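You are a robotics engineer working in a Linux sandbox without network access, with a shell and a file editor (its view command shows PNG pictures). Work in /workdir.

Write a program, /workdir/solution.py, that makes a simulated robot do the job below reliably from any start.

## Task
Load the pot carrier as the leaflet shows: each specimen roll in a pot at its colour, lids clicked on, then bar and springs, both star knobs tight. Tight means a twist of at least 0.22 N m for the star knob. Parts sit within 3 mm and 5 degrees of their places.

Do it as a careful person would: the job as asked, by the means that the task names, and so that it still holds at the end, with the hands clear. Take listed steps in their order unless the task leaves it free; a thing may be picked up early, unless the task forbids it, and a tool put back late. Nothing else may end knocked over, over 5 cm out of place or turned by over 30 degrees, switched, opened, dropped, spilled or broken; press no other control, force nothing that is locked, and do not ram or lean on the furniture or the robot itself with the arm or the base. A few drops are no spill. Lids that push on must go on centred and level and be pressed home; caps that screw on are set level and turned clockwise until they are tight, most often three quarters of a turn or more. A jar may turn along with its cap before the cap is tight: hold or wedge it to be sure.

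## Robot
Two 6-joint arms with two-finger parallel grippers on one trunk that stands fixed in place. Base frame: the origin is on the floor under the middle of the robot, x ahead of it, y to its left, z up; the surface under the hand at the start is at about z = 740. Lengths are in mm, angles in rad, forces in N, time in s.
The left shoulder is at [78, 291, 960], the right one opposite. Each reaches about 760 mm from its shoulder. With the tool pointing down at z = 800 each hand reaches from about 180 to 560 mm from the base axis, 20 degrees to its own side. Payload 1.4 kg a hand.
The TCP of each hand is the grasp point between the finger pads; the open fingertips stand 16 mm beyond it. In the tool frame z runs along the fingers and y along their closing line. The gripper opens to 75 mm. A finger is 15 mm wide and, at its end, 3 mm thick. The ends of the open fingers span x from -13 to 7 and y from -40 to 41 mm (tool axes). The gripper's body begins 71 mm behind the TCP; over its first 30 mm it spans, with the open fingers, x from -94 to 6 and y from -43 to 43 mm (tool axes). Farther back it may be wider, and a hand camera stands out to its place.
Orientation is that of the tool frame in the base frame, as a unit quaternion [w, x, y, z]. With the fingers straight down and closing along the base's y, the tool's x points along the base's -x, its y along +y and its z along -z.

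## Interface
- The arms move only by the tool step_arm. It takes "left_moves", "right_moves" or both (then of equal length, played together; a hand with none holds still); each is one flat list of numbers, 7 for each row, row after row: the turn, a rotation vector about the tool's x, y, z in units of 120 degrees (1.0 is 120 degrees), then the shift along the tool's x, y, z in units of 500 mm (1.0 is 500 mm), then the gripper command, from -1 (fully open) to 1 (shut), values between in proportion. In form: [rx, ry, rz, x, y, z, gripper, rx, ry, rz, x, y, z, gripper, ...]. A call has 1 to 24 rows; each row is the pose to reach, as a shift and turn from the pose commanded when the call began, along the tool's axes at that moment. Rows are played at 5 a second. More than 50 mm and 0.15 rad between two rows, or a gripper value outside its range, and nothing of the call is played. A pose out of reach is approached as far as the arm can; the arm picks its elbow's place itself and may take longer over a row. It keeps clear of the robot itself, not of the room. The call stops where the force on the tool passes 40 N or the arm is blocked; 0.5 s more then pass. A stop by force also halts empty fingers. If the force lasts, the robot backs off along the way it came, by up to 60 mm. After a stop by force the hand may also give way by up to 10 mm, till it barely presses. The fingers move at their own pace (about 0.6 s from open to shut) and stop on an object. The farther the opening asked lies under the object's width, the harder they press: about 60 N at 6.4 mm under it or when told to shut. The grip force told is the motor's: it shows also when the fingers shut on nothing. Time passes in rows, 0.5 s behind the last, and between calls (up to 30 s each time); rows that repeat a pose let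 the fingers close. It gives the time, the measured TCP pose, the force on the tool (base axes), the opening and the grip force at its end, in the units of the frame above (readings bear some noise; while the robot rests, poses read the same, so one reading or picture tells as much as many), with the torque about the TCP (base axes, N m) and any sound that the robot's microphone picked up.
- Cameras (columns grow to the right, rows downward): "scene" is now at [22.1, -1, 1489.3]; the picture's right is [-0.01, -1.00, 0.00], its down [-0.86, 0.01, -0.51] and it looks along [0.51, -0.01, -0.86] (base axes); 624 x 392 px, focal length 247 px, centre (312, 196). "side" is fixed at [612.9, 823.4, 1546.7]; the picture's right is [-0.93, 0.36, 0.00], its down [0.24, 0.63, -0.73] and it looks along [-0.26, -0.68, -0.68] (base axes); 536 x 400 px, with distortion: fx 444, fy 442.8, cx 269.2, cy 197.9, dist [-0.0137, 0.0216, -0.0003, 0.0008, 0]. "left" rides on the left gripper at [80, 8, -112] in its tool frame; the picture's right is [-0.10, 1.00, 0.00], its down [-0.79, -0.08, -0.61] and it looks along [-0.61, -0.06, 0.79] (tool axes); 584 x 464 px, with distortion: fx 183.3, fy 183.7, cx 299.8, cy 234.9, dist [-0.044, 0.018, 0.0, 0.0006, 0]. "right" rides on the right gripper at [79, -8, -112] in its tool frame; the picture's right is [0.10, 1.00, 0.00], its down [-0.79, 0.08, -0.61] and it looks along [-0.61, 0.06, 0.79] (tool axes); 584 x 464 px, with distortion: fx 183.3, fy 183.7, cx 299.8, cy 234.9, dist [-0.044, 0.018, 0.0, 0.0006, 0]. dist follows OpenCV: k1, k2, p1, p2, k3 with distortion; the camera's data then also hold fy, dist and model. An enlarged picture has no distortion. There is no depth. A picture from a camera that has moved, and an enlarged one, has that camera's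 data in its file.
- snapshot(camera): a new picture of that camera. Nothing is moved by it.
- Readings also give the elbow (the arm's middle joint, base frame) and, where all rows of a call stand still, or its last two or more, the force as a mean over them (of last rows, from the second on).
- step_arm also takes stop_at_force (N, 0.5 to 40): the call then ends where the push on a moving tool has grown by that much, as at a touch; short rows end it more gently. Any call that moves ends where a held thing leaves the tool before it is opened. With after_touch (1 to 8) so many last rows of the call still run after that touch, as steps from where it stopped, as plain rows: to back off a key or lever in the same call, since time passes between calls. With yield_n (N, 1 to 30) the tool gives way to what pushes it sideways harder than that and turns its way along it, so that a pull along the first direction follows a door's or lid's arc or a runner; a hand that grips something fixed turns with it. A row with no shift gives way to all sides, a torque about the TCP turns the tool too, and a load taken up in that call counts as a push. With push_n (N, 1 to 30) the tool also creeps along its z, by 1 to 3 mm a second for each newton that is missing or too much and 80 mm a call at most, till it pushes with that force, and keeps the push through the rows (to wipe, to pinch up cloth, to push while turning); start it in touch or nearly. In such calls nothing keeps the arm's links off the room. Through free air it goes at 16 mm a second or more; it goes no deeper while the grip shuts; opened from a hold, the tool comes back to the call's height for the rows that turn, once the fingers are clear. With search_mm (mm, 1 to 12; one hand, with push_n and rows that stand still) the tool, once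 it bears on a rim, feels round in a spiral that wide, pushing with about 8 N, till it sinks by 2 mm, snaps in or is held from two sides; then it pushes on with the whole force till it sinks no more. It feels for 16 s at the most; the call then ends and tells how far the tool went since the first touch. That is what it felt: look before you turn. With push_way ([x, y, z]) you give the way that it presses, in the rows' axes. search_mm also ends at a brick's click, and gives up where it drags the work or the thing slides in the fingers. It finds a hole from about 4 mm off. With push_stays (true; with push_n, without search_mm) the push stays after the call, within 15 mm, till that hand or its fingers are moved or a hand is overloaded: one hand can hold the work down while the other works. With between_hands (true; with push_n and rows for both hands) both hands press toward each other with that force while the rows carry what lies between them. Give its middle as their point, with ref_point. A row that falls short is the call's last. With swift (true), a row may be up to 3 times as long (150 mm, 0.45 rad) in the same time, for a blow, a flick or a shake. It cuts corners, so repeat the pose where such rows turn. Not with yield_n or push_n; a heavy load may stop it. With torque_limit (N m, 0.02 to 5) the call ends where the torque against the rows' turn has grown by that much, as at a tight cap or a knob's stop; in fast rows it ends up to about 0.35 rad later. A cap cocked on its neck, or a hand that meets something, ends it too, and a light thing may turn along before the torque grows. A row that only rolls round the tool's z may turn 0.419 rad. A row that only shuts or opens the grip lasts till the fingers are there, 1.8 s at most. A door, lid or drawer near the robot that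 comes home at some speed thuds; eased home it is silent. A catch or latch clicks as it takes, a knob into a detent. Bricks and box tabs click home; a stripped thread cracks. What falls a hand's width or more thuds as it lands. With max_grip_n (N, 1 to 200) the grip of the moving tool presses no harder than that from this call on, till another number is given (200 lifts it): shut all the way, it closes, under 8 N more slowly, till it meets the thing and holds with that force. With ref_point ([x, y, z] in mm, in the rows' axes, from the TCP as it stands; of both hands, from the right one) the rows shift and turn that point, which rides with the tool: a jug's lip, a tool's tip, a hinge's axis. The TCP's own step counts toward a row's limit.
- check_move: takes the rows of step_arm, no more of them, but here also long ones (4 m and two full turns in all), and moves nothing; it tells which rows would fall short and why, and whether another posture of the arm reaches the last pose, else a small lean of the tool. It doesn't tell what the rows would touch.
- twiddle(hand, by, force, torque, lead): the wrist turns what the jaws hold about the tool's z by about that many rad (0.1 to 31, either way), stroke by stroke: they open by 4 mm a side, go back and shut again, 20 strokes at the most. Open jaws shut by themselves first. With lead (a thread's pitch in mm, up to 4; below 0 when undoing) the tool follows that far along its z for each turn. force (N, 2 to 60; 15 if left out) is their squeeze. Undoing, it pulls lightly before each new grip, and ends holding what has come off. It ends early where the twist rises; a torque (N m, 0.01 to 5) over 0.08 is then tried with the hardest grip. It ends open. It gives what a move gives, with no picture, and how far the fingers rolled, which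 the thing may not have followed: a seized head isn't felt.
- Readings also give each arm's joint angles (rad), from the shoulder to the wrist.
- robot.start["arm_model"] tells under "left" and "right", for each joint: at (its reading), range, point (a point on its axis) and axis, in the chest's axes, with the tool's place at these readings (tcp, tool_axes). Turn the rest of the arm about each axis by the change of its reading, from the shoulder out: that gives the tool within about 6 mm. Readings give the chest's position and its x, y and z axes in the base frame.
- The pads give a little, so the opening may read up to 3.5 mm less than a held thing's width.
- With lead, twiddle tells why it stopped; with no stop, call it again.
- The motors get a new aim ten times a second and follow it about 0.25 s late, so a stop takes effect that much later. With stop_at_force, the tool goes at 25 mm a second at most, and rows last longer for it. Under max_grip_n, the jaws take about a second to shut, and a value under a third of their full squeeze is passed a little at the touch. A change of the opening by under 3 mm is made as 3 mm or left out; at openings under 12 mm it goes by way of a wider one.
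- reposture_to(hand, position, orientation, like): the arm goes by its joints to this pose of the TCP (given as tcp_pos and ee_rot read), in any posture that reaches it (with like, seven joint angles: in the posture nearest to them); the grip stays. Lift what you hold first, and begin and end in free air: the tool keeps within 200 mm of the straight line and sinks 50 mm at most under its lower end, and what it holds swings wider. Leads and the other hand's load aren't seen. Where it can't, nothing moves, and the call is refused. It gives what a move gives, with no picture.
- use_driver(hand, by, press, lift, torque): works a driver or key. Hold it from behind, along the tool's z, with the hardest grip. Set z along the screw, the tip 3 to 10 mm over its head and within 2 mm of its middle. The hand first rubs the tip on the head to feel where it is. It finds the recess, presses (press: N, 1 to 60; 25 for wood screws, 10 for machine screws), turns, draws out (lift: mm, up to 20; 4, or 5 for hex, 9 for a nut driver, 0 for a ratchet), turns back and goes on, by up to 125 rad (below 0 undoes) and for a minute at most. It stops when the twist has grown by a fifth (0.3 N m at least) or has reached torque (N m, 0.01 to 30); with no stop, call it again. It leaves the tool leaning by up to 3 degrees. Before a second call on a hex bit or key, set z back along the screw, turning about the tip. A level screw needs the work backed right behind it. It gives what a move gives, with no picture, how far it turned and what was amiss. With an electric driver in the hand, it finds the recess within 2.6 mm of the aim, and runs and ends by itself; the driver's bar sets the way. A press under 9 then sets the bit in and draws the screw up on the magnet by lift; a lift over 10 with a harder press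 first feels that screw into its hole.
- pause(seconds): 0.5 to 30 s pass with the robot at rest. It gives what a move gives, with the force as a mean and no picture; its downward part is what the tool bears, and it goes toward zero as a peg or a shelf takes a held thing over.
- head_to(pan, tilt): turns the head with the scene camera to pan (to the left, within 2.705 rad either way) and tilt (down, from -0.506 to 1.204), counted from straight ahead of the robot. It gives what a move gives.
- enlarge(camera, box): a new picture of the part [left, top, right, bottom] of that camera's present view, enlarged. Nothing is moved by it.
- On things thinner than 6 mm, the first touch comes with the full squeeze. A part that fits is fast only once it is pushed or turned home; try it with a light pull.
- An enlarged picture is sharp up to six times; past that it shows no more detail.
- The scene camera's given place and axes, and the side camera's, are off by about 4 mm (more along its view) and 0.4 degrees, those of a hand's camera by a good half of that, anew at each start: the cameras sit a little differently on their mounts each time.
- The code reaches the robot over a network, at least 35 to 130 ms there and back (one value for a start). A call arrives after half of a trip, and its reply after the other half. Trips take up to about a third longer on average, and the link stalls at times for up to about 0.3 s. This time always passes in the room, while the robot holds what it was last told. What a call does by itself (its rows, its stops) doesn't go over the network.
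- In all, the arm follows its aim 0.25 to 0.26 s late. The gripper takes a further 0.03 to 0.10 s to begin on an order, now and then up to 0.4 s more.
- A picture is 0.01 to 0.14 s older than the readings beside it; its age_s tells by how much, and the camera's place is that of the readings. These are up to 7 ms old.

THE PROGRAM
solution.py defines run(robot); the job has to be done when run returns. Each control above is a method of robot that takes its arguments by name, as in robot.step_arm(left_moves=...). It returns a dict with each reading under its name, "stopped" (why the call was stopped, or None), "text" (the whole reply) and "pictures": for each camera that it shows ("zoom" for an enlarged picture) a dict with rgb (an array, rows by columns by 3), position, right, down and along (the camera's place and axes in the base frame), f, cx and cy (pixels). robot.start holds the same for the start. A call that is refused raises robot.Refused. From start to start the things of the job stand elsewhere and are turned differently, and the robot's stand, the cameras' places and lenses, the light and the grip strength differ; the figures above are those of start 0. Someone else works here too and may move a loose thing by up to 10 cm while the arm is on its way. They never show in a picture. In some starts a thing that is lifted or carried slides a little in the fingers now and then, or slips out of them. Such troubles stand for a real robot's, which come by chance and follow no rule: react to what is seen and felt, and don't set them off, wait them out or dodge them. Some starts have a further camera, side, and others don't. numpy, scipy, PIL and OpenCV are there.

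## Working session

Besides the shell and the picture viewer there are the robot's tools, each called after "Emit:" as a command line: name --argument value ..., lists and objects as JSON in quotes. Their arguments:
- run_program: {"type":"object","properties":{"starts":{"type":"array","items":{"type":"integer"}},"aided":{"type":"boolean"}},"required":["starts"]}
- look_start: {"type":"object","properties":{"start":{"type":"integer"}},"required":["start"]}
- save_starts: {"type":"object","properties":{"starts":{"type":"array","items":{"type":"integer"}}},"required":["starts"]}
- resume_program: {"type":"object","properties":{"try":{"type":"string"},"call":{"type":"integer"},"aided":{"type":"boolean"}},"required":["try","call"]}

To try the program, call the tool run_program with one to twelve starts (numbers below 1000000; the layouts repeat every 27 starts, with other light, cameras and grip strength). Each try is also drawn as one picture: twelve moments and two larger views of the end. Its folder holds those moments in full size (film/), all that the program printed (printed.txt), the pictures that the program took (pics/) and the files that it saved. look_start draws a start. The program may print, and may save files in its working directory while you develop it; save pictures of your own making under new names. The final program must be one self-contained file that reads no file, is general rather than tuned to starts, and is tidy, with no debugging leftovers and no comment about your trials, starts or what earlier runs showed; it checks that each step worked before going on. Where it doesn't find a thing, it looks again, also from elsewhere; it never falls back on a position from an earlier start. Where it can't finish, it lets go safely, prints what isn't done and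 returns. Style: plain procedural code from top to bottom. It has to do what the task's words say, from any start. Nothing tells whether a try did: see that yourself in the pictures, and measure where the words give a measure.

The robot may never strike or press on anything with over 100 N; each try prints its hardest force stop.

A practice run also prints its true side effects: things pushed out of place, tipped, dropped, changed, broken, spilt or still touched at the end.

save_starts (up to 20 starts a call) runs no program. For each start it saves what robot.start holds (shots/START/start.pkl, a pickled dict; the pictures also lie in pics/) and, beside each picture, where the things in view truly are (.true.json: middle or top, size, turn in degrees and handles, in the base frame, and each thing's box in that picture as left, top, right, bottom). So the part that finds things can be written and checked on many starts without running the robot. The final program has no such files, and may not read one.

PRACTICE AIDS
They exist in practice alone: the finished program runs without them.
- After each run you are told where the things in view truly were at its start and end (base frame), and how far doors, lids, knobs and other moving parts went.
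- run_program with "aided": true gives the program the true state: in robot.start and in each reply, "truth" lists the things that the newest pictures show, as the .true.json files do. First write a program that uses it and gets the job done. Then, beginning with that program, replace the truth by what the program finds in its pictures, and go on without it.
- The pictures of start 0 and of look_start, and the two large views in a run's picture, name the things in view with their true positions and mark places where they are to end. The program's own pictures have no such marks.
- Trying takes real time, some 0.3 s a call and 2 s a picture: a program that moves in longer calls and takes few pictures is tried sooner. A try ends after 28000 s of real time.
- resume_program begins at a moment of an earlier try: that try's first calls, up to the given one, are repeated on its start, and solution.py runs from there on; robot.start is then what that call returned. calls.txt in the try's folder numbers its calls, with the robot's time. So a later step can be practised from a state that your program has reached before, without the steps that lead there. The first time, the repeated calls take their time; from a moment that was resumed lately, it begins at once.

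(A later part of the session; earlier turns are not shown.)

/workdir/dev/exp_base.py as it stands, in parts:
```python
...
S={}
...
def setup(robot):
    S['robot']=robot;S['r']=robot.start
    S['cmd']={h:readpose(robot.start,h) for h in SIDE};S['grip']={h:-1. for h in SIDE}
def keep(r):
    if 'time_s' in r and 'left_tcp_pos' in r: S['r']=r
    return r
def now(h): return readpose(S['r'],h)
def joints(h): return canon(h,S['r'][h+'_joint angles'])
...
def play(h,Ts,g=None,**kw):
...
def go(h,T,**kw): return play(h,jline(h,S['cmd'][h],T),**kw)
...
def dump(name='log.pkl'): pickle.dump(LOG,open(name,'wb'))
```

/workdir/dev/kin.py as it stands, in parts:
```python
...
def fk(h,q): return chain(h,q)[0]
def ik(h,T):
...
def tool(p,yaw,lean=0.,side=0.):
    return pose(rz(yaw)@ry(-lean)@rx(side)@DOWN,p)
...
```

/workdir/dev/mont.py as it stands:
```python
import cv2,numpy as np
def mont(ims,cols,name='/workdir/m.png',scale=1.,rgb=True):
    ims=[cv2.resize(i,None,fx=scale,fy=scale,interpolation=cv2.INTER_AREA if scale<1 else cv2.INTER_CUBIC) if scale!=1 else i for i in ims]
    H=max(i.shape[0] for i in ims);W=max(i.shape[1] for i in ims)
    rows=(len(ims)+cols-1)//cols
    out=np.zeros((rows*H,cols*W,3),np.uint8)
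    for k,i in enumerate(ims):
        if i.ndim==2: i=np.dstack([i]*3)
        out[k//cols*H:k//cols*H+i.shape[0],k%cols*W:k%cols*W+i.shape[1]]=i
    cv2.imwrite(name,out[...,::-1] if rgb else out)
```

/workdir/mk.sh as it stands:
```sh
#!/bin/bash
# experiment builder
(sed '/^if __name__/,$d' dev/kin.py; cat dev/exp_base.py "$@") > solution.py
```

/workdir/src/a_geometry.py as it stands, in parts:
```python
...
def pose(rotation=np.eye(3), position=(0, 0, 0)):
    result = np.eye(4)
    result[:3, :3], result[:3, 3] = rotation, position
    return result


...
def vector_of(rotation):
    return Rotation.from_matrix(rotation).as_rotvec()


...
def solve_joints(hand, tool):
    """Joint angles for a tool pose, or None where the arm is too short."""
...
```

View /workdir/m.png

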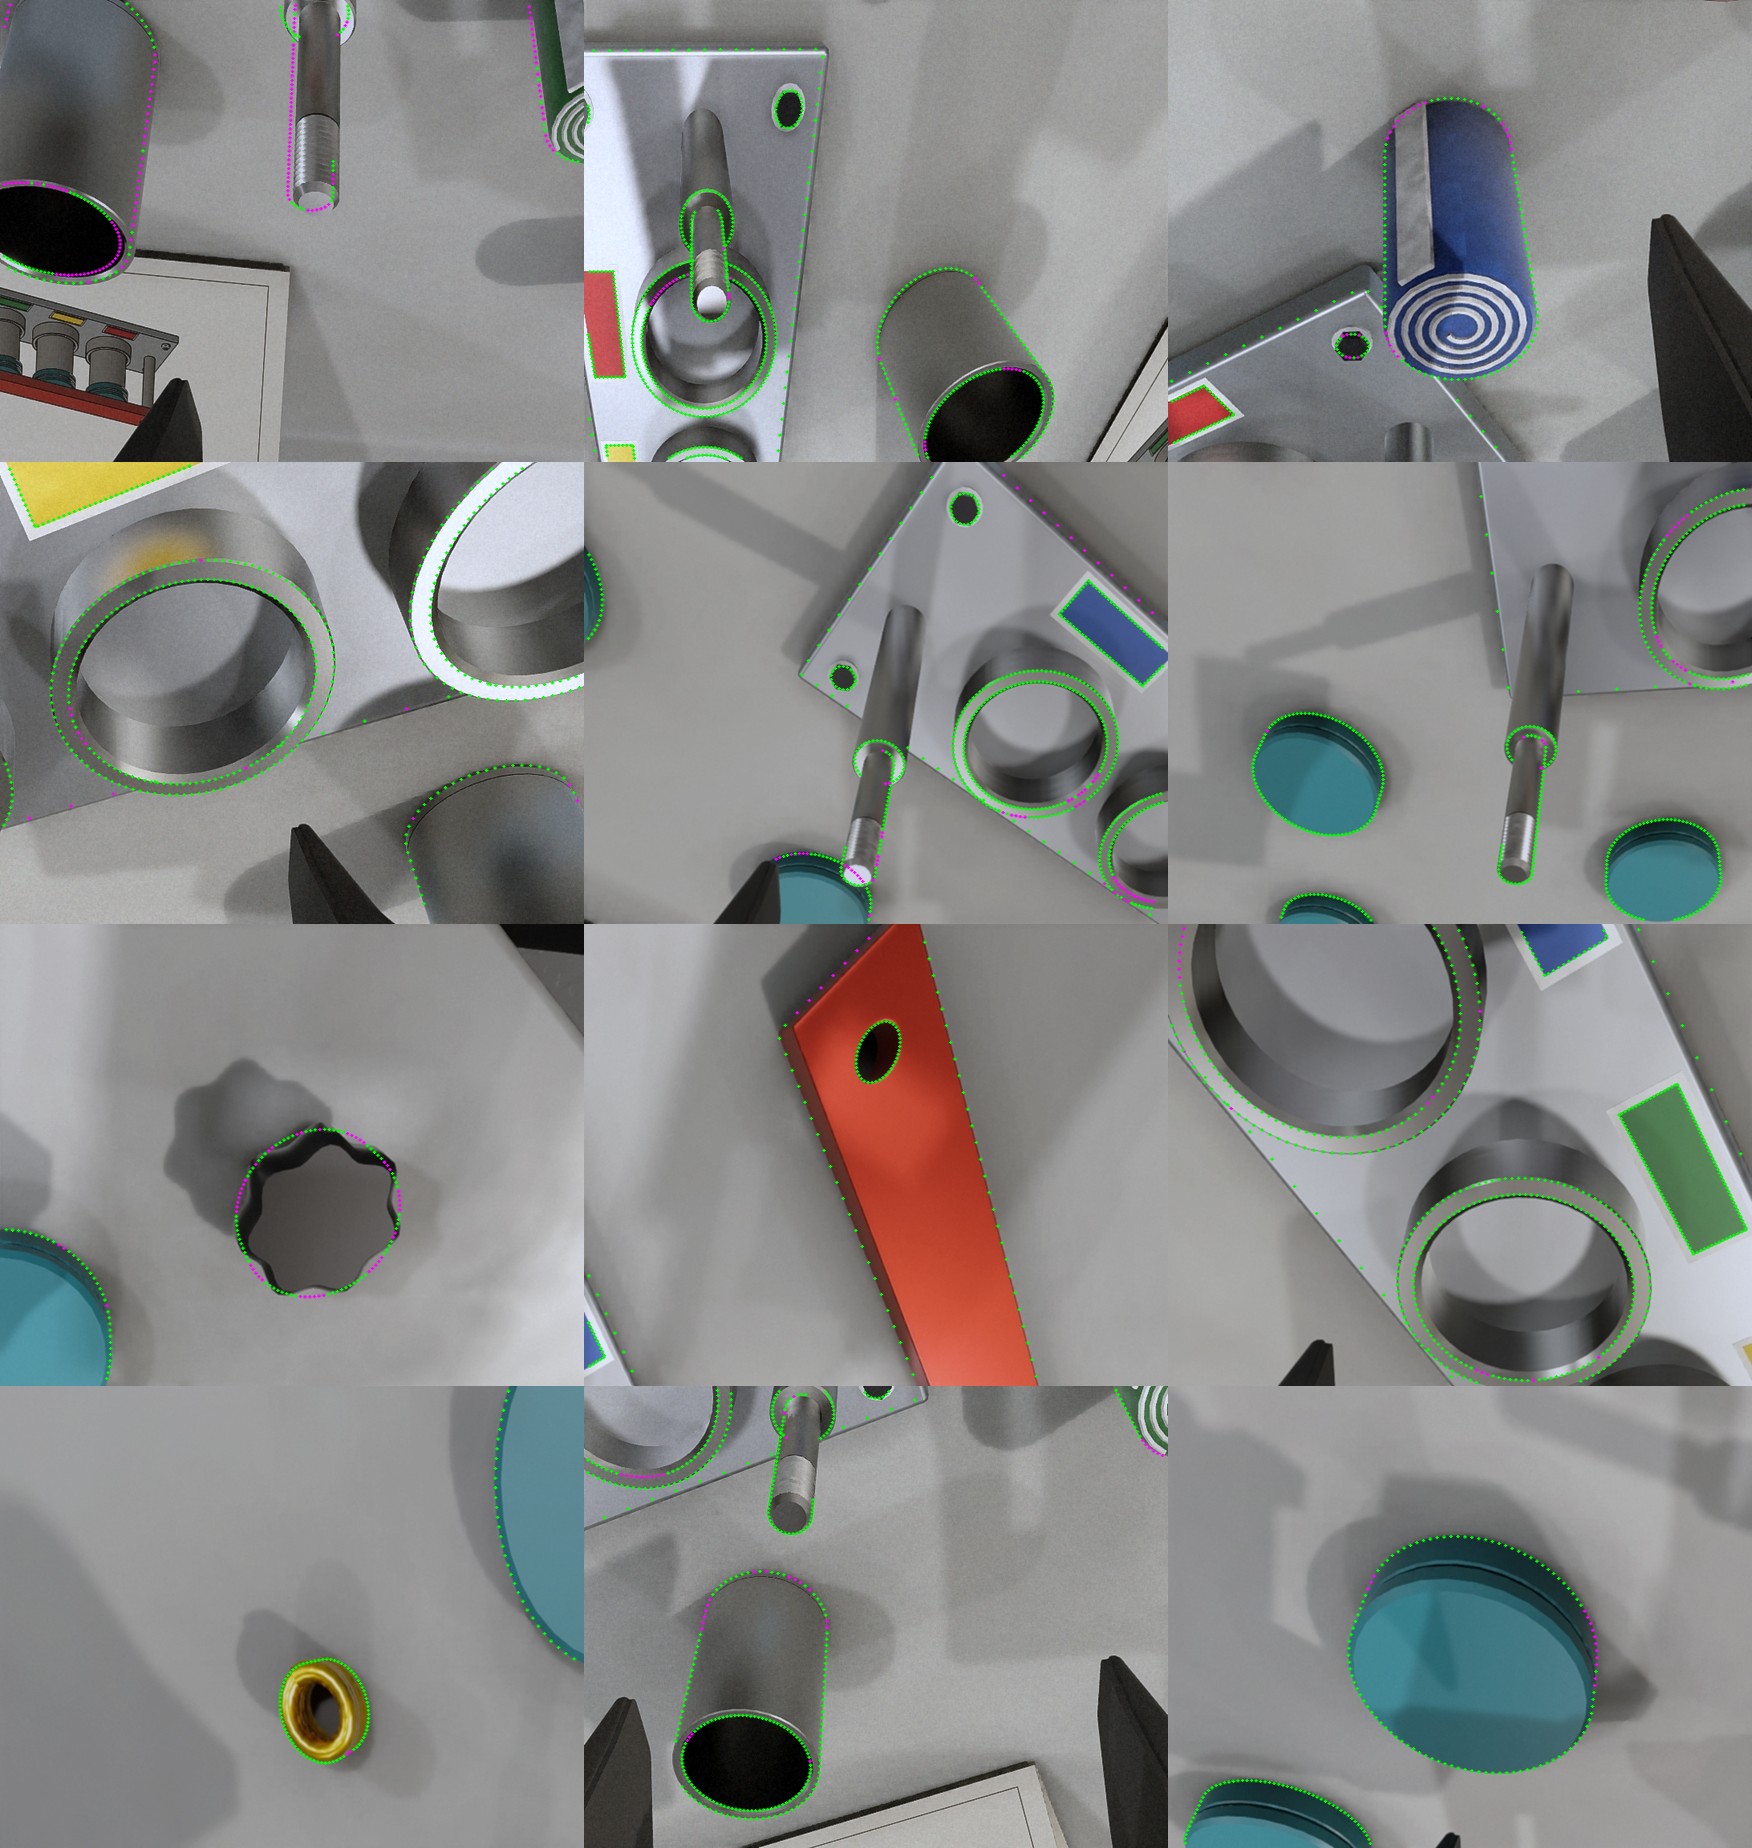

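```bash
cd /workdir
python - <<'E'
import pickle
A=pickle.load(open('/workdir/runs/007_start2/w.pkl','rb'))
print(A[25]['pic']['right'].tolist(),A[25]['pic']['position'].tolist(),A[25]['pic']['age_s']);print(A[25]['read'])
E
cat > dev/exp4.py <<'E'
def run(robot):
    setup(robot)
    h='left'
    out=[]
    def rec(tag):
        out.append(dict(tag=tag,cmd=ik(h,S['cmd'][h]),q=ik(h,now(h)),f=S['r'][h+'_wrist_force'],m=S['r'][h+'_moment'],t=S['r']['time_s']))
    if now(h)[2,3]<1000: go(h,tool([300,300,1010],0,.05))
    T=tool([500,200,930],-.2,.5)
    go(h,T);rec('arrive')
    for k in range(3): keep(robot.pause(seconds=.5));rec('pause')
    q0=ik(h,T)
    for k in [1,2,3,4,5,6,7,8,7,6,5,4,3,2,1,0,-1,-2,-3,-4,-3,-2,-1,0,1,2,3,4]:
        play(h,[fk(h,q0+k*np.radians([.15,-.15,-.15,.4,.4,.4]))]*2);rec('step')
    keep(robot.pause(seconds=2));rec('pause')
    for z in (20,10,0,-10,-20,-25,-30,-20,0):
        play(h,[tool([500,200,930+z],-.2,.5)]*2);rec('z')
    # press on the table
    go(h,tool([330,250,960],0,.3))
    pickle.dump(out,open('log.pkl','wb'))
E
./mk.sh dev/exp4.py
```

```text
[0.8249, -0.0877, 0.5584] [273.2, 207.9, 1117.2] 0.042
{'stopped': None, 'time_s': 17.2, 'left_tcp_pos': [330.0, 128.7, 1021.8], 'left_ee_rot': [0.211, 0.674, 0.678, 0.205], 'left_wrist_force': [-0.1, 1.1, 0.2], 'left_moment': [-0.03, 0.03, 0.0], 'left_gripper_width': 75.0, 'left_gripper_force': 0.0, 'left_joint angles': [0.881, -0.093, 0.0, 1.885, 0.935, 2.014, -0.778], 'left_elbow': [56.9, 302.9, 1223.1], 'right_tcp_pos': [102.4, -489.0, 1035.1], 'right_ee_rot': [0.039, 0.624, 0.78, -0.032], 'right_wrist_force': [0.2, -0.3, 1.0], 'right_moment': [-0.02, 0.01, 0.01], 'right_gripper_width': 75.0, 'right_gripper_force': 0.0, 'right_joint angles': [-1.349, -0.199, 0.0, 1.772, 1.468, 1.573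, 0.0], 'right_elbow': [53.1, -268.9, 1219.0], "left joints allow a turn about the tool's z of": [1.222, -2.967], 'chest position': [-0.1, -0.1, 960.1], 'chest axes': [[1.0, 0.0, 0.0], [0.0, 1.0, 0.0], [0.0, 0.0, 1.0]], 'head pan, tilt': [0.297, 1.094], 'truth': [{'name': 'small test pot', 'centre': [504.0, 453.0, 780.0], 'size': [46.0, 46.0, 80.0], 'yaw': -80.0, 'tilt': 0, 'foot_top_z': [740.0, 820.0]}, {'name': 'red specimen roll', 'centre': [329.0, 345.0, 772.0], 'size': [31.0, 31.0, 64.0], 'yaw': -94.0, 'tilt': 0, 'foot_top_z': [740.0, 803.0]}, {'name': 'small test pot', 'centre': [439.0, 380.0, 780.0], 'size': [46.0, 46.0, 80.0], 'yaw': 178.0, 'tilt': 0, 'foot_top_z': [740.0, 820.0]}, {'name': 'yellow specimen roll', 'centre': [266.0, 537.0, 772.0], 'size': [31.0, 31.0, 64.0], 'yaw': 88.0, 'tilt': 0, 'foot_top_z': [740.0, 803.0]}, {'name': 'small test pot', 'centre': [607.0, 385.0, 780.0], 'size': [46.0, 46.0, 80.0], 'yaw': 146.0, 'tilt': 0, 'foot_top_z': [740.0, 820.0]}, {'name': 'green specimen roll', 'centre': [493.0, 300.0, 772.0], 'size': [31.0, 31.0, 64.0], 'yaw': -43.0, 'tilt': 0, 'foot_top_z': [740.0, 803.0]}, {'name': 'small test pot', 'centre': [551.0, 151.0, 780.0], 'size': [46.0, 46.0, 80.0], 'yaw': 102.0, 'tilt': 0, 'foot_top_z': [740.0, 820.0]}, {'name': 'blue specimen roll', 'centre': [379.0, 269.0, 772.0], 'size': [31.0, 31.0, 64.0], 'yaw': -86.0, 'tilt': 0, 'foot_top_z': [740.0, 803.0]}, {'name': 'clamp bar', 'centre': [283.0, 96.0, 747.0], 'size': [364.0, 28.0, 14.0], 'yaw': -79.0, 'tilt': 0, 'foot_top_z': [740.0, 754.0]}, {'name': 'clamp spring', 'centre': [230.0, -241.0, 750.0], 'size': [18.0, 17.0, 20.0], 'yaw': -57.0, 'tilt': 0, 'foot_top_z': [740.0, 760.0]}, {'name': 'clamp spring', 'centre': [393.0, -199.0, 750.0], 'size': [18.0, 17.0, 20.0],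 'yaw': -109.0, 'tilt': 0, 'foot_top_z': [740.0, 760.0]}, {'name': 'test pot lid', 'centre': [324.0, -166.0, 748.0], 'size': [54.0, 54.0, 16.0], 'yaw': -87.0, 'tilt': 0, 'foot_top_z': [740.0, 756.0]}, {'name': 'test pot lid', 'centre': [523.0, -225.0, 748.0], 'size': [54.0, 54.0, 16.0], 'yaw': -74.0, 'tilt': 0, 'foot_top_z': [740.0, 756.0]}, {'name': 'test pot lid', 'centre': [585.0, -74.0, 748.0], 'size': [54.0, 54.0, 16.0], 'yaw': -118.0, 'tilt': 0, 'foot_top_z': [740.0, 756.0]}, {'name': 'test pot lid', 'centre': [629.0, -260.0, 748.0], 'size': [54.0, 54.0, 16.0], 'yaw': -35.0, 'tilt': 0, 'foot_top_z': [740.0, 756.0]}, {'name': 'star knob', 'centre': [251.0, -133.0, 752.0], 'size': [36.0, 36.0, 25.0], 'yaw': -74.0, 'tilt': 0, 'foot_top_z': [740.0, 765.0]}]}
```

Emit:
run_program --starts '[2,30]'

```text
start 2: the program ran to its end; ended at 50 s after 43 calls; force stops 0; side effects: none; picture: runs/009_start2/film.png
truly, at the start (base frame, mm): small test pot middle [504.0, 453.0, 780.0], turned -80.0 degrees; red specimen roll middle [329.0, 345.0, 772.0], turned -94.0 degrees; small test pot middle [439.0, 380.0, 780.0], turned 178.0 degrees; yellow specimen roll middle [266.0, 537.0, 772.0], turned 88.0 degrees; small test pot middle [607.0, 385.0, 780.0], turned 146.0 degrees; green specimen roll middle [493.0, 300.0, 772.0], turned -43.0 degrees; small test pot middle [551.0, 151.0, 780.0], turned 102.0 degrees; blue specimen roll middle [379.0, 269.0, 772.0], turned -86.0 degrees; clamp bar middle [283.0, 96.0, 747.0], turned -79.0 degrees; clamp spring middle [230.0, -241.0, 750.0], turned -57.0 degrees; clamp spring middle [393.0, -199.0, 750.0], turned -109.0 degrees; test pot lid middle [324.0, -166.0, 748.0], turned -87.0 degrees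; test pot lid middle [523.0, -225.0, 748.0], turned -74.0 degrees; test pot lid middle [585.0, -74.0, 748.0], turned -118.0 degrees; test pot lid middle [629.0, -260.0, 748.0], turned -35.0 degrees; star knob middle [251.0, -133.0, 752.0], turned -74.0 degrees
truly, at the end (base frame, mm): small test pot middle [504.0, 453.0, 780.0], turned -80.0 degrees; red specimen roll middle [329.0, 345.0, 772.0], turned -94.0 degrees; small test pot middle [439.0, 380.0, 780.0], turned 178.0 degrees; yellow specimen roll middle [266.0, 537.0, 772.0], turned 88.0 degrees; small test pot middle [607.0, 385.0, 780.0], turned 146.0 degrees; green specimen roll middle [493.0, 300.0, 772.0], turned -43.0 degrees; small test pot middle [551.0, 151.0, 780.0], turned 102.0 degrees; blue specimen roll middle [379.0, 269.0, 772.0], turned -86.0 degrees; clamp bar middle [283.0, 96.0, 747.0], turned -79.0 degrees; clamp spring middle [230.0, -241.0, 750.0], turned -57.0 degrees; clamp spring middle [393.0, -199.0, 750.0], turned -109.0 degrees; test pot lid middle [324.0, -166.0, 748.0], turned -87.0 degrees; test pot lid middle [523.0, -225.0, 748.0], turned -74.0 degrees; test pot lid middle [585.0, -74.0, 748.0], turned -118.0 degrees; test pot lid middle [629.0, -260.0, 748.0], turned -35.0 degrees; star knob middle [251.0, -133.0, 752.0], turned -74.0 degrees

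start 30: the program ran to its end; ended at 47 s after 43 calls; force stops 0; side effects: none; picture: runs/009_start30/film.png
truly, at the start (base frame, mm): small test pot middle [595.0, 323.0, 780.0], turned -150.0 degrees; red specimen roll middle [436.0, 94.0, 772.0], turned 1.0 degrees; small test pot middle [520.0, 200.0, 780.0], turned -8.0 degrees; yellow specimen roll middle [330.0, 195.0, 772.0], turned -16.0 degrees; small test pot middle [738.0, 231.0, 780.0], turned -76.0 degrees; green specimen roll middle [334.0, 80.0, 772.0], turned 95.0 degrees; small test pot middle [638.0, 106.0, 780.0], turned 88.0 degrees; blue specimen roll middle [511.0, 114.0, 772.0], turned -74.0 degrees; clamp bar middle [417.0, -134.0, 747.0], turned -86.0 degrees; clamp spring middle [475.0, -403.0, 750.0], turned -134.0 degrees; clamp spring middle [326.0, -434.0, 750.0], turned -61.0 degrees; test pot lid middle [509.0, -312.0, 748.0], turned -108.0 degrees; test pot lid middle [537.0, -452.0, 748.0], turned -166.0 degrees; test pot lid middle [670.0, -391.0, 748.0], turned -2.0 degrees; test pot lid middle [790.0, -387.0, 748.0], turned 161.0 degrees; star knob middle [401.0, -399.0, 752.0], turned -164.0 degrees
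truly, at the end (base frame, mm): small test pot middle [595.0, 323.0, 780.0], turned -150.0 degrees; red specimen roll middle [436.0, 94.0, 772.0], turned 1.0 degrees; small test pot middle [520.0, 200.0, 780.0], turned -8.0 degrees; yellow specimen roll middle [330.0, 195.0, 772.0], turned -16.0 degrees; small test pot middle [738.0, 231.0, 780.0], turned -76.0 degrees; green specimen roll middle [334.0, 80.0, 772.0], turned 95.0 degrees; small test pot middle [638.0, 106.0, 780.0], turned 88.0 degrees; blue specimen roll middle [511.0, 114.0, 772.0], turned -74.0 degrees; clamp bar middle [417.0, -134.0, 747.0], turned -86.0 degrees; clamp spring middle [475.0, -403.0, 750.0], turned -134.0 degrees; clamp spring middle [326.0, -434.0, 750.0], turned -61.0 degrees; test pot lid middle [509.0, -312.0, 748.0], turned -108.0 degrees; test pot lid middle [537.0, -452.0, 748.0], turned -166.0 degrees; test pot lid middle [670.0, -391.0, 748.0], turned -2.0 degrees; test pot lid middle [790.0, -387.0, 748.0], turned 161.0 degrees; star knob middle [401.0, -399.0, 752.0], turned -164.0 degrees
```

```bash
cd /workdir && python - <<'E'
import pickle,numpy as np
np.set_printoptions(precision=2,suppress=True,linewidth=200)
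for s in (2,30):
    o=pickle.load(open(f'runs/009_start{s}/log.pkl','rb'));q0=o[0]['cmd']
    for e in (o if s==2 else o[:24:2]): print(e['tag'][:2],np.degrees(e['cmd']-q0),np.degrees(e['q']-e['cmd']),e['f'],e['m'] if s==2 else '')
E
```

```text
ar [0. 0. 0. 0. 0. 0.] [-0.18 -0.29  0.22  0.08  0.07  0.25] [-2.4, 1.2, -1.3] [-0.04, -0.01, -0.03]
pa [0. 0. 0. 0. 0. 0.] [-0.17 -0.41  0.4  -0.11 -0.06  0.15] [-0.9, -0.7, 0.3] [-0.01, 0.02, -0.02]
pa [0. 0. 0. 0. 0. 0.] [-0.17 -0.41  0.4  -0.11 -0.06  0.15] [-0.4, 0.7, 0.0] [-0.01, -0.02, 0.01]
pa [0. 0. 0. 0. 0. 0.] [-0.17 -0.38  0.37 -0.1  -0.06  0.15] [-0.9, 0.9, 0.7] [-0.01, -0.02, 0.02]
st [ 0.15 -0.15 -0.15  0.4   0.4   0.4 ] [-0.15 -0.08  0.18 -0.14 -0.08  0.08] [0.2, 0.3, 0.1] [0.02, -0.01, 0.02]
st [ 0.3 -0.3 -0.3  0.8  0.8  0.8] [-0.13  0.12 -0.06  0.11  0.05 -0.25] [-0.8, 0.3, -0.5] [-0.02, -0.01, -0.01]
st [ 0.45 -0.45 -0.45  1.2   1.2   1.2 ] [-0.22  0.19  0.11 -0.11 -0.15 -0.18] [0.9, 0.3, -0.6] [-0.02, 0.0, -0.01]
st [ 0.6 -0.6 -0.6  1.6  1.6  1.6] [-0.1   0.11  0.41 -0.64 -0.23 -0.1 ] [0.1, 0.0, -0.1] [0.02, 0.01, -0.04]
st [ 0.75 -0.75 -0.75  2.    2.    2.  ] [-0.17  0.23 -0.28  0.15  0.03 -0.02] [-0.1, -0.4, -0.9] [0.02, 0.03, 0.0]
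st [ 0.9 -0.9 -0.9  2.4  2.4  2.4] [-0.12  0.44 -0.19 -0.12 -0.37 -0.14] [0.0, -0.3, -0.4] [0.0, -0.03, 0.03]
st [ 1.05 -1.05 -1.05  2.8   2.8   2.8 ] [-0.21  0.43  0.08 -0.38  0.14 -0.11] [0.2, -0.4, 0.1] [0.02, -0.01, 0.03]
st [ 1.2 -1.2 -1.2  3.2  3.2  3.2] [-0.08  0.29  0.36 -0.36 -0.15 -0.1 ] [2.7, -1.7, 1.3] [0.0, 0.05, -0.01]
st [ 1.05 -1.05 -1.05  2.8   2.8   2.8 ] [-0.15  0.21  0.16 -0.09  0.26  0.05] [0.7, -1.0, -0.3] [0.02, 0.02, 0.02]
st [ 0.9 -0.9 -0.9  2.4  2.4  2.4] [-0.01  0.13 -0.08  0.4   0.26  0.32] [-0.1, -0.8, 0.6] [0.01, 0.03, 0.0]
st [ 0.75 -0.75 -0.75  2.    2.    2.  ] [ 0.06 -0.22  0.37 -0.37  0.18  0.17] [0.3, 0.1, 0.2] [0.0, 0.01, 0.04]
st [ 0.6 -0.6 -0.6  1.6  1.6  1.6] [-0.03 -0.29  0.17 -0.14  0.43  0.13] [0.2, 0.4, 0.7] [0.03, 0.01, 0.04]
st [ 0.45 -0.45 -0.45  1.2   1.2   1.2 ] [ 0.17 -0.25  0.01  0.09 -0.12  0.14] [0.4, 0.4, 0.2] [0.04, 0.0, 0.01]
st [ 0.3 -0.3 -0.3  0.8  0.8  0.8] [ 0.22 -0.28 -0.12  0.09  0.08 -0.04] [-0.5, -0.6, 0.1] [-0.03, 0.01, 0.0]
st [ 0.15 -0.15 -0.15  0.4   0.4   0.4 ] [ 0.25  0.   -0.4   0.62  0.23 -0.04] [-0.4, 0.8, -0.3] [0.03, 0.0, -0.02]
st [0. 0. 0. 0. 0. 0.] [ 0.21 -0.17 -0.11  0.3   0.02 -0.01] [0.3, 0.7, -0.6] [0.01, 0.03, 0.0]
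st [-0.15  0.15  0.15 -0.4  -0.4  -0.4 ] [ 0.12 -0.23 -0.12  0.36  0.33  0.18] [-1.6, 0.5, 0.1] [-0.01, -0.01, -0.01]
st [-0.3  0.3  0.3 -0.8 -0.8 -0.8] [ 0.24 -0.43 -0.12  0.11  0.1   0.16] [-0.1, -0.4, -0.6] [-0.03, 0.02, 0.05]
st [-0.45  0.45  0.45 -1.2  -1.2  -1.2 ] [ 0.2  -0.25 -0.43  0.66  0.19  0.24] [-0.3, -0.9, 0.7] [-0.03, -0.02, 0.02]
st [-0.6  0.6  0.6 -1.6 -1.6 -1.6] [ 0.11 -0.03 -0.08  0.15  0.14  0.04] [-0.1, 0.3, 1.0] [0.03, 0.03, 0.03]
st [-0.45  0.45  0.45 -1.2  -1.2  -1.2 ] [ 0.13 -0.03  0.23 -0.25 -0.22 -0.05] [1.4, -0.6, 0.3] [0.02, -0.05, 0.0]
st [-0.3  0.3  0.3 -0.8 -0.8 -0.8] [ 0.03  0.28 -0.07  0.28 -0.1  -0.39] [-0.4, 0.1, -1.0] [-0.01, -0.03, 0.01]
st [-0.15  0.15  0.15 -0.4  -0.4  -0.4 ] [-0.02  0.24  0.26 -0.3  -0.05 -0.42] [-1.0, 0.5, -0.7] [-0.05, -0.03, 0.0]
st [0. 0. 0. 0. 0. 0.] [-0.03  0.38 -0.11  0.21 -0.27 -0.27] [0.3, -0.1, 1.0] [-0.01, 0.03, -0.04]
st [ 0.15 -0.15 -0.15  0.4   0.4   0.4 ] [-0.06  0.21  0.11 -0.26 -0.3  -0.18] [0.3, 0.1, -0.1] [-0.02, 0.0, -0.02]
st [ 0.3 -0.3 -0.3  0.8  0.8  0.8] [-0.    0.26  0.13 -0.08 -0.56 -0.11] [-0.5, -0.1, 0.4] [-0.02, 0.01, -0.01]
st [ 0.45 -0.45 -0.45  1.2   1.2   1.2 ] [-0.12  0.33  0.06  0.06 -0.08 -0.15] [2.3, -0.8, 0.2] [0.0, -0.01, -0.01]
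st [ 0.6 -0.6 -0.6  1.6  1.6  1.6] [-0.17  0.49 -0.01 -0.09 -0.06 -0.17] [0.0, 0.1, 0.1] [-0.02, -0.01, -0.03]
pa [ 0.6 -0.6 -0.6  1.6  1.6  1.6] [-0.16  0.51 -0.06 -0.06 -0.06 -0.18] [0.0, 0.1, -0.3] [-0.02, -0.03, 0.02]
z [-0.   -0.55 -3.8   4.35  0.    0.  ] [ 0.15  0.05 -0.12 -0.13  0.08  0.03] [0.9, -0.4, 0.3] [0.02, 0.01, 0.05]
z [-0.   -0.31 -1.85  2.16  0.    0.  ] [ 0.16 -0.17 -0.14  0.22  0.06  0.03] [0.3, 0.2, 0.9] [0.03, 0.01, 0.03]
z [-0.  0.  0. -0.  0.  0.] [ 0.13 -0.23 -0.23  0.25 -0.02  0.08] [0.3, 0.8, 1.7] [-0.01, -0.01, -0.04]
z [-0.    0.39  1.74 -2.14  0.    0.  ] [ 0.11 -0.25 -0.15  0.19 -0.01  0.1 ] [-0.3, 0.3, 1.4] [-0.01, 0.0, -0.01]
z [-0.    0.87  3.39 -4.26  0.    0.  ] [ 0.17 -0.16 -0.31  0.25 -0.04  0.04] [0.7, -0.7, 0.6] [0.0, 0.04, 0.04]
z [-0.    1.13  4.17 -5.31  0.    0.  ] [ 0.15 -0.32 -0.18  0.28 -0.03  0.06] [-0.2, 0.2, 0.4] [0.05, 0.0, 0.01]
z [-0.    1.42  4.94 -6.35  0.    0.  ] [ 0.17 -0.17 -0.27  0.23 -0.04  0.04] [0.0, -0.6, 0.4] [0.0, -0.02, -0.02]
z [-0.    0.87  3.39 -4.26  0.    0.  ] [ 0.18  0.24  0.73 -0.59 -0.    0.04] [-0.9, -0.6, -0.6] [0.01, -0.03, 0.03]
z [-0.  0.  0. -0.  0.  0.] [ 0.15  0.23  0.04 -0.11  0.04  0.05] [0.7, -0.4, -0.2] [0.02, -0.01, -0.01]
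ar [0. 0. 0. 0. 0. 0.] [-0.2  -0.41  0.38 -0.05  0.18  0.12] [3.0, -0.5, 1.0] 
pa [0. 0. 0. 0. 0. 0.] [-0.18 -0.35  0.37 -0.11  0.06  0.14] [-0.1, 0.4, 0.6] 
st [ 0.15 -0.15 -0.15  0.4   0.4   0.4 ] [-0.1  -0.25  0.65 -0.49 -0.38 -0.13] [-0.2, 0.2, 0.3] 
st [ 0.45 -0.45 -0.45  1.2   1.2   1.2 ] [-0.18  0.02  0.53 -0.6  -0.25 -0.19] [0.3, -0.1, -0.5] 
st [ 0.75 -0.75 -0.75  2.    2.    2.  ] [-0.23  0.37 -0.26  0.12 -0.13 -0.15] [-0.3, -0.6, 0.3] 
st [ 1.05 -1.05 -1.05  2.8   2.8   2.8 ] [-0.18  0.25 -0.18  0.31 -0.02 -0.09] [0.2, 0.3, 0.4] 
st [ 1.05 -1.05 -1.05  2.8   2.8   2.8 ] [ 0.01  0.03 -0.2   0.32  0.03  0.17] [0.1, 0.5, -0.7] 
st [ 0.75 -0.75 -0.75  2.    2.    2.  ] [ 0.14 -0.15 -0.11  0.14  0.07 -0.11] [-2.1, 0.7, -0.5] 
st [ 0.45 -0.45 -0.45  1.2   1.2   1.2 ] [ 0.26 -0.26 -0.04 -0.04  0.25  0.18] [0.3, 0.7, -0.6] 
st [ 0.15 -0.15 -0.15  0.4   0.4   0.4 ] [ 0.3  -0.18 -0.21  0.46 -0.11  0.  ] [-0.3, -0.5, -0.8] 
st [-0.15  0.15  0.15 -0.4  -0.4  -0.4 ] [ 0.16 -0.08 -0.25  0.3  -0.02  0.23] [1.5, 0.3, 0.2] 
st [-0.45  0.45  0.45 -1.2  -1.2  -1.2 ] [-0.01 -0.09 -0.04  0.02  0.49  0.25] [-0.3, -0.2, 0.9] 
```

```bash
cd /workdir && cat > dev/exp4.py <<'E'
def run(robot):
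    setup(robot)
    h='left'
    out=[]
    def rec(tag,T):
        out.append(dict(tag=tag,cmd=S['cmd'][h],T=T,M=now(h),j=joints(h),f=S['r'][h+'_wrist_force'],m=S['r'][h+'_moment'],t=S['r']['time_s'],text=S['r']['text']))
    if now(h)[2,3]<1000: go(h,tool([300,300,1010],0,.05))
    T=tool([500,200,930],-.2,.5)
    go(h,T);rec('arrive',T)
    for k in range(3): play(h,[T]*2);rec('same',T)
    for ax in (0,1,2):
      for k in [1,2,3,4,5,6,5,4,3,2,1,0]:
        U=T.copy();U[ax,3]+=k*.7
        play(h,[U]*2);rec('ax%d'%ax,U)
    for P in ([560,120,900],[420,260,920],[600,200,900]):
        T=tool(P,-.2,.6);go(h,T);play(h,[T]);rec('arrive',T)
        for k in range(5):
            C=S['cmd'][h]
            play(h,[fk(h,ik(h,C)+ik(h,T)-ik(h,now(h)))]*2);rec('fix',T)
    pickle.dump(out,open('log.pkl','wb'))
E
./mk.sh dev/exp4.py
```

```text
(no output)
```

Emit:
run_program --starts '[2]'

```text
start 2: the program ran to its end; ended at 67 s after 61 calls; force stops 0; side effects: none; picture: runs/010_start2/film.png
truly, at the start (base frame, mm): small test pot middle [504.0, 453.0, 780.0], turned -80.0 degrees; red specimen roll middle [329.0, 345.0, 772.0], turned -94.0 degrees; small test pot middle [439.0, 380.0, 780.0], turned 178.0 degrees; yellow specimen roll middle [266.0, 537.0, 772.0], turned 88.0 degrees; small test pot middle [607.0, 385.0, 780.0], turned 146.0 degrees; green specimen roll middle [493.0, 300.0, 772.0], turned -43.0 degrees; small test pot middle [551.0, 151.0, 780.0], turned 102.0 degrees; blue specimen roll middle [379.0, 269.0, 772.0], turned -86.0 degrees; clamp bar middle [283.0, 96.0, 747.0], turned -79.0 degrees; clamp spring middle [230.0, -241.0, 750.0], turned -57.0 degrees; clamp spring middle [393.0, -199.0,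 750.0], turned -109.0 degrees; test pot lid middle [324.0, -166.0, 748.0], turned -87.0 degrees; test pot lid middle [523.0, -225.0, 748.0], turned -74.0 degrees; test pot lid middle [585.0, -74.0, 748.0], turned -118.0 degrees; test pot lid middle [629.0, -260.0, 748.0], turned -35.0 degrees; star knob middle [251.0, -133.0, 752.0], turned -74.0 degrees
truly, at the end (base frame, mm): small test pot middle [504.0, 453.0, 780.0], turned -80.0 degrees; red specimen roll middle [329.0, 345.0, 772.0], turned -94.0 degrees; small test pot middle [439.0, 380.0, 780.0], turned 178.0 degrees; yellow specimen roll middle [266.0, 537.0, 772.0], turned 88.0 degrees; small test pot middle [607.0, 385.0, 780.0], turned 146.0 degrees; green specimen roll middle [493.0, 300.0, 772.0], turned -43.0 degrees; small test pot middle [551.0, 151.0, 780.0], turned 102.0 degrees; blue specimen roll middle [379.0, 269.0, 772.0], turned -86.0 degrees; clamp bar middle [283.0, 96.0, 747.0], turned -79.0 degrees; clamp spring middle [230.0, -241.0, 750.0], turned -57.0 degrees; clamp spring middle [393.0, -199.0, 750.0], turned -109.0 degrees; test pot lid middle [324.0, -166.0, 748.0], turned -87.0 degrees; test pot lid middle [523.0, -225.0, 748.0], turned -74.0 degrees; test pot lid middle [585.0, -74.0, 748.0], turned -118.0 degrees; test pot lid middle [629.0, -260.0, 748.0], turned -35.0 degrees; star knob middle [251.0, -133.0, 752.0], turned -74.0 degrees
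```

```bash
cd /workdir/dev && python - <<'E'
from lib import *
o=pickle.load(open(sorted(glob.glob('../runs/*_start2/log.pkl'))[-1],'rb'));T0=o[0]['T']
for e in o: print(e['tag'][:4],e['cmd'][:3,3]-(T0 if e['tag'][:2] in('ax','sa') else e['T'])[:3,3],e['M'][:3,3]-e['T'][:3,3],np.degrees(vector_of(e['M'][:3,:3]@e['T'][:3,:3].T)),np.degrees(e['j']-solve_joints('left',e['cmd'])))
print(o[-1]['text'])
E
```

```text
arri [0. 0. 0.] [-1.  -1.8  1.6] [ 0.06 -0.21 -0.01] [-0.24 -0.37  0.19  0.02  0.22  0.19]
same [0. 0. 0.] [-1.1 -1.8  1.5] [-0.01 -0.09 -0.15] [-0.24 -0.26  0.19  0.02  0.1   0.08]
same [0. 0. 0.] [-1.1 -1.8  1.5] [-0.01 -0.09 -0.15] [-0.24 -0.26  0.19  0.02  0.1   0.08]
same [0. 0. 0.] [-1.1 -1.8  1.5] [-0.01 -0.09 -0.15] [-0.24 -0.26  0.19  0.02  0.1   0.08]
ax0 [0.7 0.  0. ] [-1.6 -1.5  0.8] [-0.02  0.02 -0.04] [-0.26 -0.35  0.29 -0.04  0.11  0.1 ]
ax0 [1.4 0.  0. ] [-1.4 -1.3  0.6] [-0.02  0.02 -0.04] [-0.23 -0.27  0.34 -0.11  0.13  0.11]
ax0 [2.1 0.  0. ] [-1.4 -1.1  0. ] [-0.02  0.02 -0.04] [-0.25 -0.25  0.44 -0.17  0.14  0.13]
ax0 [2.8 0.  0. ] [-1.4 -0.9 -0.6] [-0.05  0.02  0.07] [-0.15 -0.18  0.49 -0.24  0.15  0.15]
ax0 [3.5 0.  0. ] [-1.2 -1.4 -0.1] [-0.06 -0.09  0.07] [-0.29 -0.33  0.47 -0.3   0.16  0.17]
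ax0 [4.2 0.  0. ] [-1.9 -1.4  0. ] [-0.06 -0.09  0.07] [-0.31 -0.48  0.69 -0.37  0.17  0.19]
ax0 [3.5 0.  0. ] [-1.3 -1.1  0. ] [-0.06 -0.09  0.07] [-0.18 -0.33  0.47 -0.19  0.16  0.17]
ax0 [2.8 0.  0. ] [-0.6 -1.1  0. ] [-0.06 -0.09  0.07] [-0.15 -0.18  0.26 -0.12  0.15  0.15]
ax0 [2.1 0.  0. ] [ 0.1 -1.2  0. ] [-0.06 -0.09  0.07] [-0.13 -0.02  0.04 -0.06  0.14  0.13]
ax0 [1.4 0.  0. ] [ 0.8 -1.2  0. ] [-0.06 -0.09  0.07] [-0.11  0.13 -0.18  0.01  0.13  0.11]
ax0 [0.7 0.  0. ] [ 0.6 -1.3 -0.6] [-0.02  0.02 -0.04] [-0.2   0.28 -0.28  0.07  0.11  0.1 ]
ax0 [0. 0. 0.] [ 0.4 -0.8 -1. ] [-0.04  0.13  0.07] [-0.07  0.31 -0.32  0.14  0.1   0.08]
ax1 [0.  0.7 0. ] [ 0.4 -1.  -0.6] [-0.04  0.13  0.07] [-0.16  0.23 -0.37  0.15  0.15  0.16]
ax1 [0.  1.4 0. ] [ 0.4 -1.7 -0.6] [-0.04  0.13  0.07] [-0.26  0.27 -0.42  0.17  0.2   0.24]
ax1 [0.  2.1 0. ] [ 1.1 -0.6 -0.7] [0.07 0.12 0.1 ] [-0.07  0.3  -0.47  0.18  0.24  0.16]
ax1 [0.  2.8 0. ] [-0.5 -0.6 -1.7] [0.08 0.26 0.1 ] [-0.16  0.28 -0.    0.09  0.17  0.12]
ax1 [0.  3.5 0. ] [-0.3 -0.2 -1.2] [0.19 0.25 0.13] [-0.14  0.2  -0.05  0.1   0.22  0.09]
ax1 [0.  4.2 0. ] [-0.2 -0.4 -1.3] [0.19 0.25 0.13] [-0.12  0.23 -0.1   0.11  0.26  0.18]
ax1 [0.  3.5 0. ] [-0.3  0.3 -1.3] [0.19 0.25 0.13] [-0.03  0.2  -0.05  0.1   0.22  0.09]
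ax1 [0.  2.8 0. ] [-0.3  0.6 -1.4] [0.19 0.25 0.13] [-0.05  0.17 -0.    0.09  0.17  0.01]
ax1 [0.  2.1 0. ] [-0.4  0.8 -1.3] [0.22 0.25 0.02] [-0.07  0.13  0.05  0.07  0.13 -0.07]
ax1 [0.  1.4 0. ] [-0.5  1.1 -1.3] [0.22 0.25 0.02] [ 0.03  0.1   0.09  0.05  0.2  -0.16]
ax1 [0.  0.7 0. ] [-0.3  0.8 -1.1] [ 0.1   0.12 -0.01] [ 0.07  0.06  0.03  0.04  0.15 -0.01]
ax1 [0. 0. 0.] [-0.7  0.6 -0.9] [ 0.1   0.12 -0.01] [0.05 0.03 0.08 0.02 0.1  0.02]
ax2 [0.  0.  0.7] [-0.1  0.7 -0.7] [ 0.1   0.12 -0.01] [ 0.05  0.05  0.03 -0.01  0.1   0.02]
ax2 [0.  0.  1.4] [-0.1  0.7 -1.3] [ 0.1   0.12 -0.01] [ 0.05  0.08  0.16 -0.16  0.1   0.02]
ax2 [0.  0.  2.1] [-0.4  0.6 -2. ] [ 0.1   0.12 -0.01] [ 0.05  0.1   0.29 -0.26  0.1   0.02]
ax2 [0.  0.  2.8] [ 0.3  0.2 -1. ] [ 0.09  0.01 -0.01] [ 0.05  0.12  0.01 -0.06  0.1   0.02]
ax2 [0.  0.  3.5] [-0.5  0.  -1.6] [ 0.1   0.12 -0.01] [-0.07  0.15  0.14 -0.04  0.1   0.02]
ax2 [0.  0.  4.2] [-0.4  0.3 -2.4] [0.07 0.12 0.1 ] [ 0.05  0.17  0.27 -0.31  0.1   0.02]
ax2 [0.  0.  3.5] [-0.4  0.2 -1.6] [ 0.1   0.12 -0.01] [ 0.05  0.15  0.14 -0.04  0.1   0.02]
ax2 [0.  0.  2.8] [-0.2  0.5 -0.9] [0.07 0.12 0.1 ] [ 0.05  0.12  0.01 -0.01  0.1   0.02]
ax2 [0.  0.  2.1] [ 0.1  0.6 -0.4] [0.07 0.12 0.1 ] [ 0.05  0.1  -0.    0.09  0.1   0.02]
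ax2 [0.  0.  1.4] [0.  0.2 0.3] [0.07 0.12 0.1 ] [ 0.05  0.08 -0.13  0.24  0.1   0.02]
ax2 [0.  0.  0.7] [0.  0.3 0.1] [0.06 0.01 0.1 ] [ 0.05  0.05 -0.08  0.16  0.1   0.02]
ax2 [0. 0. 0.] [-0.1  0.8 -0.1] [0.06 0.01 0.1 ] [0.05 0.03 0.02 0.14 0.1  0.02]
arri [0. 0. 0.] [-1.4  1.   2. ] [-0.15  0.26 -0.01] [ 0.12 -0.34  0.1   0.37 -0.15 -0.06]
fix [ 1.38 -1.   -2.  ] [ 1.6 -0.7  1.4] [-0.19 -0.47 -0.12] [ 0.14 -0.39  0.1   0.02 -0.25 -0.05]
fix [-0.22 -0.29 -3.39] [ 0.1 -0.6 -0.4] [-0.05 -0.12 -0.09] [ 0.15 -0.35  0.18 -0.26 -0.34 -0.15]
fix [-0.32  0.31 -2.99] [-1.2  0.8 -2.1] [0.24 0.47 0.35] [ 0.1  -0.21  0.08  0.25 -0.13  0.16]
fix [ 0.88 -0.5  -0.88] [ 0.   0.5 -1.3] [0.31 0.1  0.02] [-0.04  0.02 -0.03  0.28  0.13  0.04]
fix [ 0.88 -1.    0.42] [ 0.7 -0.5 -0.6] [0.04 0.02 0.06] [-0.07  0.21 -0.17  0.25  0.25  0.11]
arri [0. 0. 0.] [ 1.6 -0.6 -1.6] [0.02 0.13 0.17] [-0.12  0.67 -0.3  -0.15  0.12  0.21]
fix [-1.61  0.59  1.58] [0.2 0.  1.1] [-0.   -0.12  0.16] [-0.13  0.43 -0.2  -0.24  0.29  0.33]
fix [-1.81  0.59  0.48] [-0.5  0.6 -0.3] [ 0.14 -0.03 -0.28] [-0.1   0.3  -0.1  -0.28  0.23  0.03]
fix [-1.31 -0.01  0.79] [-0.5  0.4  0.2] [ 0.13 -0.14 -0.27] [-0.03  0.08  0.07 -0.35  0.15 -0.29]
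fix [-0.81 -0.4   0.59] [-0.9 -0.8  0.8] [-0.08  0.25  0.13] [-0.16  0.1  -0.24  0.24  0.27 -0.11]
fix [ 0.09  0.4  -0.21] [ 0.6 -0.4 -0.5] [0.12 0.01 0.2 ] [-0.29  0.09 -0.11 -0.06  0.45  0.17]
arri [0. 0. 0.] [0.2 0.5 0.7] [-0.18 -0.36 -0.13] [ 0.06 -0.42  0.7  -0.61 -0.07 -0.02]
fix [-0.22 -0.5  -0.7 ] [ 0.7 -0.2  0.8] [-0.03 -0.01 -0.09] [ 0.06 -0.22  0.13 -0.39 -0.29 -0.16]
fix [-0.92 -0.29 -1.49] [ 0.7 -0.2  0.9] [-0.03 -0.01 -0.09] [ 0.08 -0.06 -0.31 -0.12 -0.38 -0.23]
fix [-1.62 -0.09 -2.39] [-0.8  1.2 -2.2] [0.45 0.34 0.42] [ 0.09  0.08 -0.13  0.11  0.11 -0.06]
fix [-0.83 -1.29 -0.19] [-0.6  0.3 -0.9] [-0.08  0.25  0.13] [ 0.15  0.3  -0.44  0.39  0.11 -0.  ]
fix [-0.23 -1.59  0.71] [ 1.  -0.4  0.9] [ 0.03 -0.13  0.05] [ 0.08  0.38 -0.7   0.39  0.23  0.13]
time_s: 66.8
left_tcp_pos: [601.0, 199.6, 900.9]
left_ee_rot: [0.295, 0.095, 0.95, -0.029]
left_wrist_force: [1.0, 0.0, 0.9]
left_moment: [0.01, 0.0, 0.02]
left_gripper_width: 75.0
left_gripper_force: 0.1
left_joint angles: [0.182, 0.75, 0.0, 1.178, 0.611, 1.562, -0.014]
left_elbow: [256.9, 264.0, 1152.9]
right_tcp_pos: [398.3, -299.3, 883.5]
right_ee_rot: [0.0, -0.003, 1.0, -0.002]
right_wrist_force: [0.3, -0.6, 0.1]
right_moment: [-0.01, 0.02, 0.03]
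right_gripper_width: 75.0
right_gripper_force: 0.0
right_joint angles: [0.003, 0.475, 0.0, 1.623, 1.045, 1.574, -0.002]
right_elbow: [200.8, -298.9, 1195.0]
left joints allow a turn about the tool's z of: [2.094, -2.094]
chest position: [-0.1, -0.1, 960.1]
chest axes: [[1.0, 0.0, 0.0], [0.0, 1.0, 0.0], [0.0, 0.0, 1.0]]
head pan, tilt: [0.297, 1.094]
```

```bash
cd /workdir
cd dev && cat > v3.py <<'E'
from lib import *
A=pickle.load(open('/workdir/runs/007_start2/w.pkl','rb'))
ims=[A[i]['pic']['rgb'] for i in (51,55,59)]
for s in (30,32,34):
    B=pickle.load(open(f'/workdir/runs/008_start{s}/log.pkl','rb'))
    ims+=[l['pic']['rgb'] for l in B if l['tag']=='fing'][-1:]
ims+=[cv2.resize(B[0]['pic']['rgb'],(584,367)),B[1]['pic']['rgb'][:,:584],B[6]['pic']['rgb'][:,:584]]
mont(ims,3)
E
python v3.py
```

```text
(no output)
```

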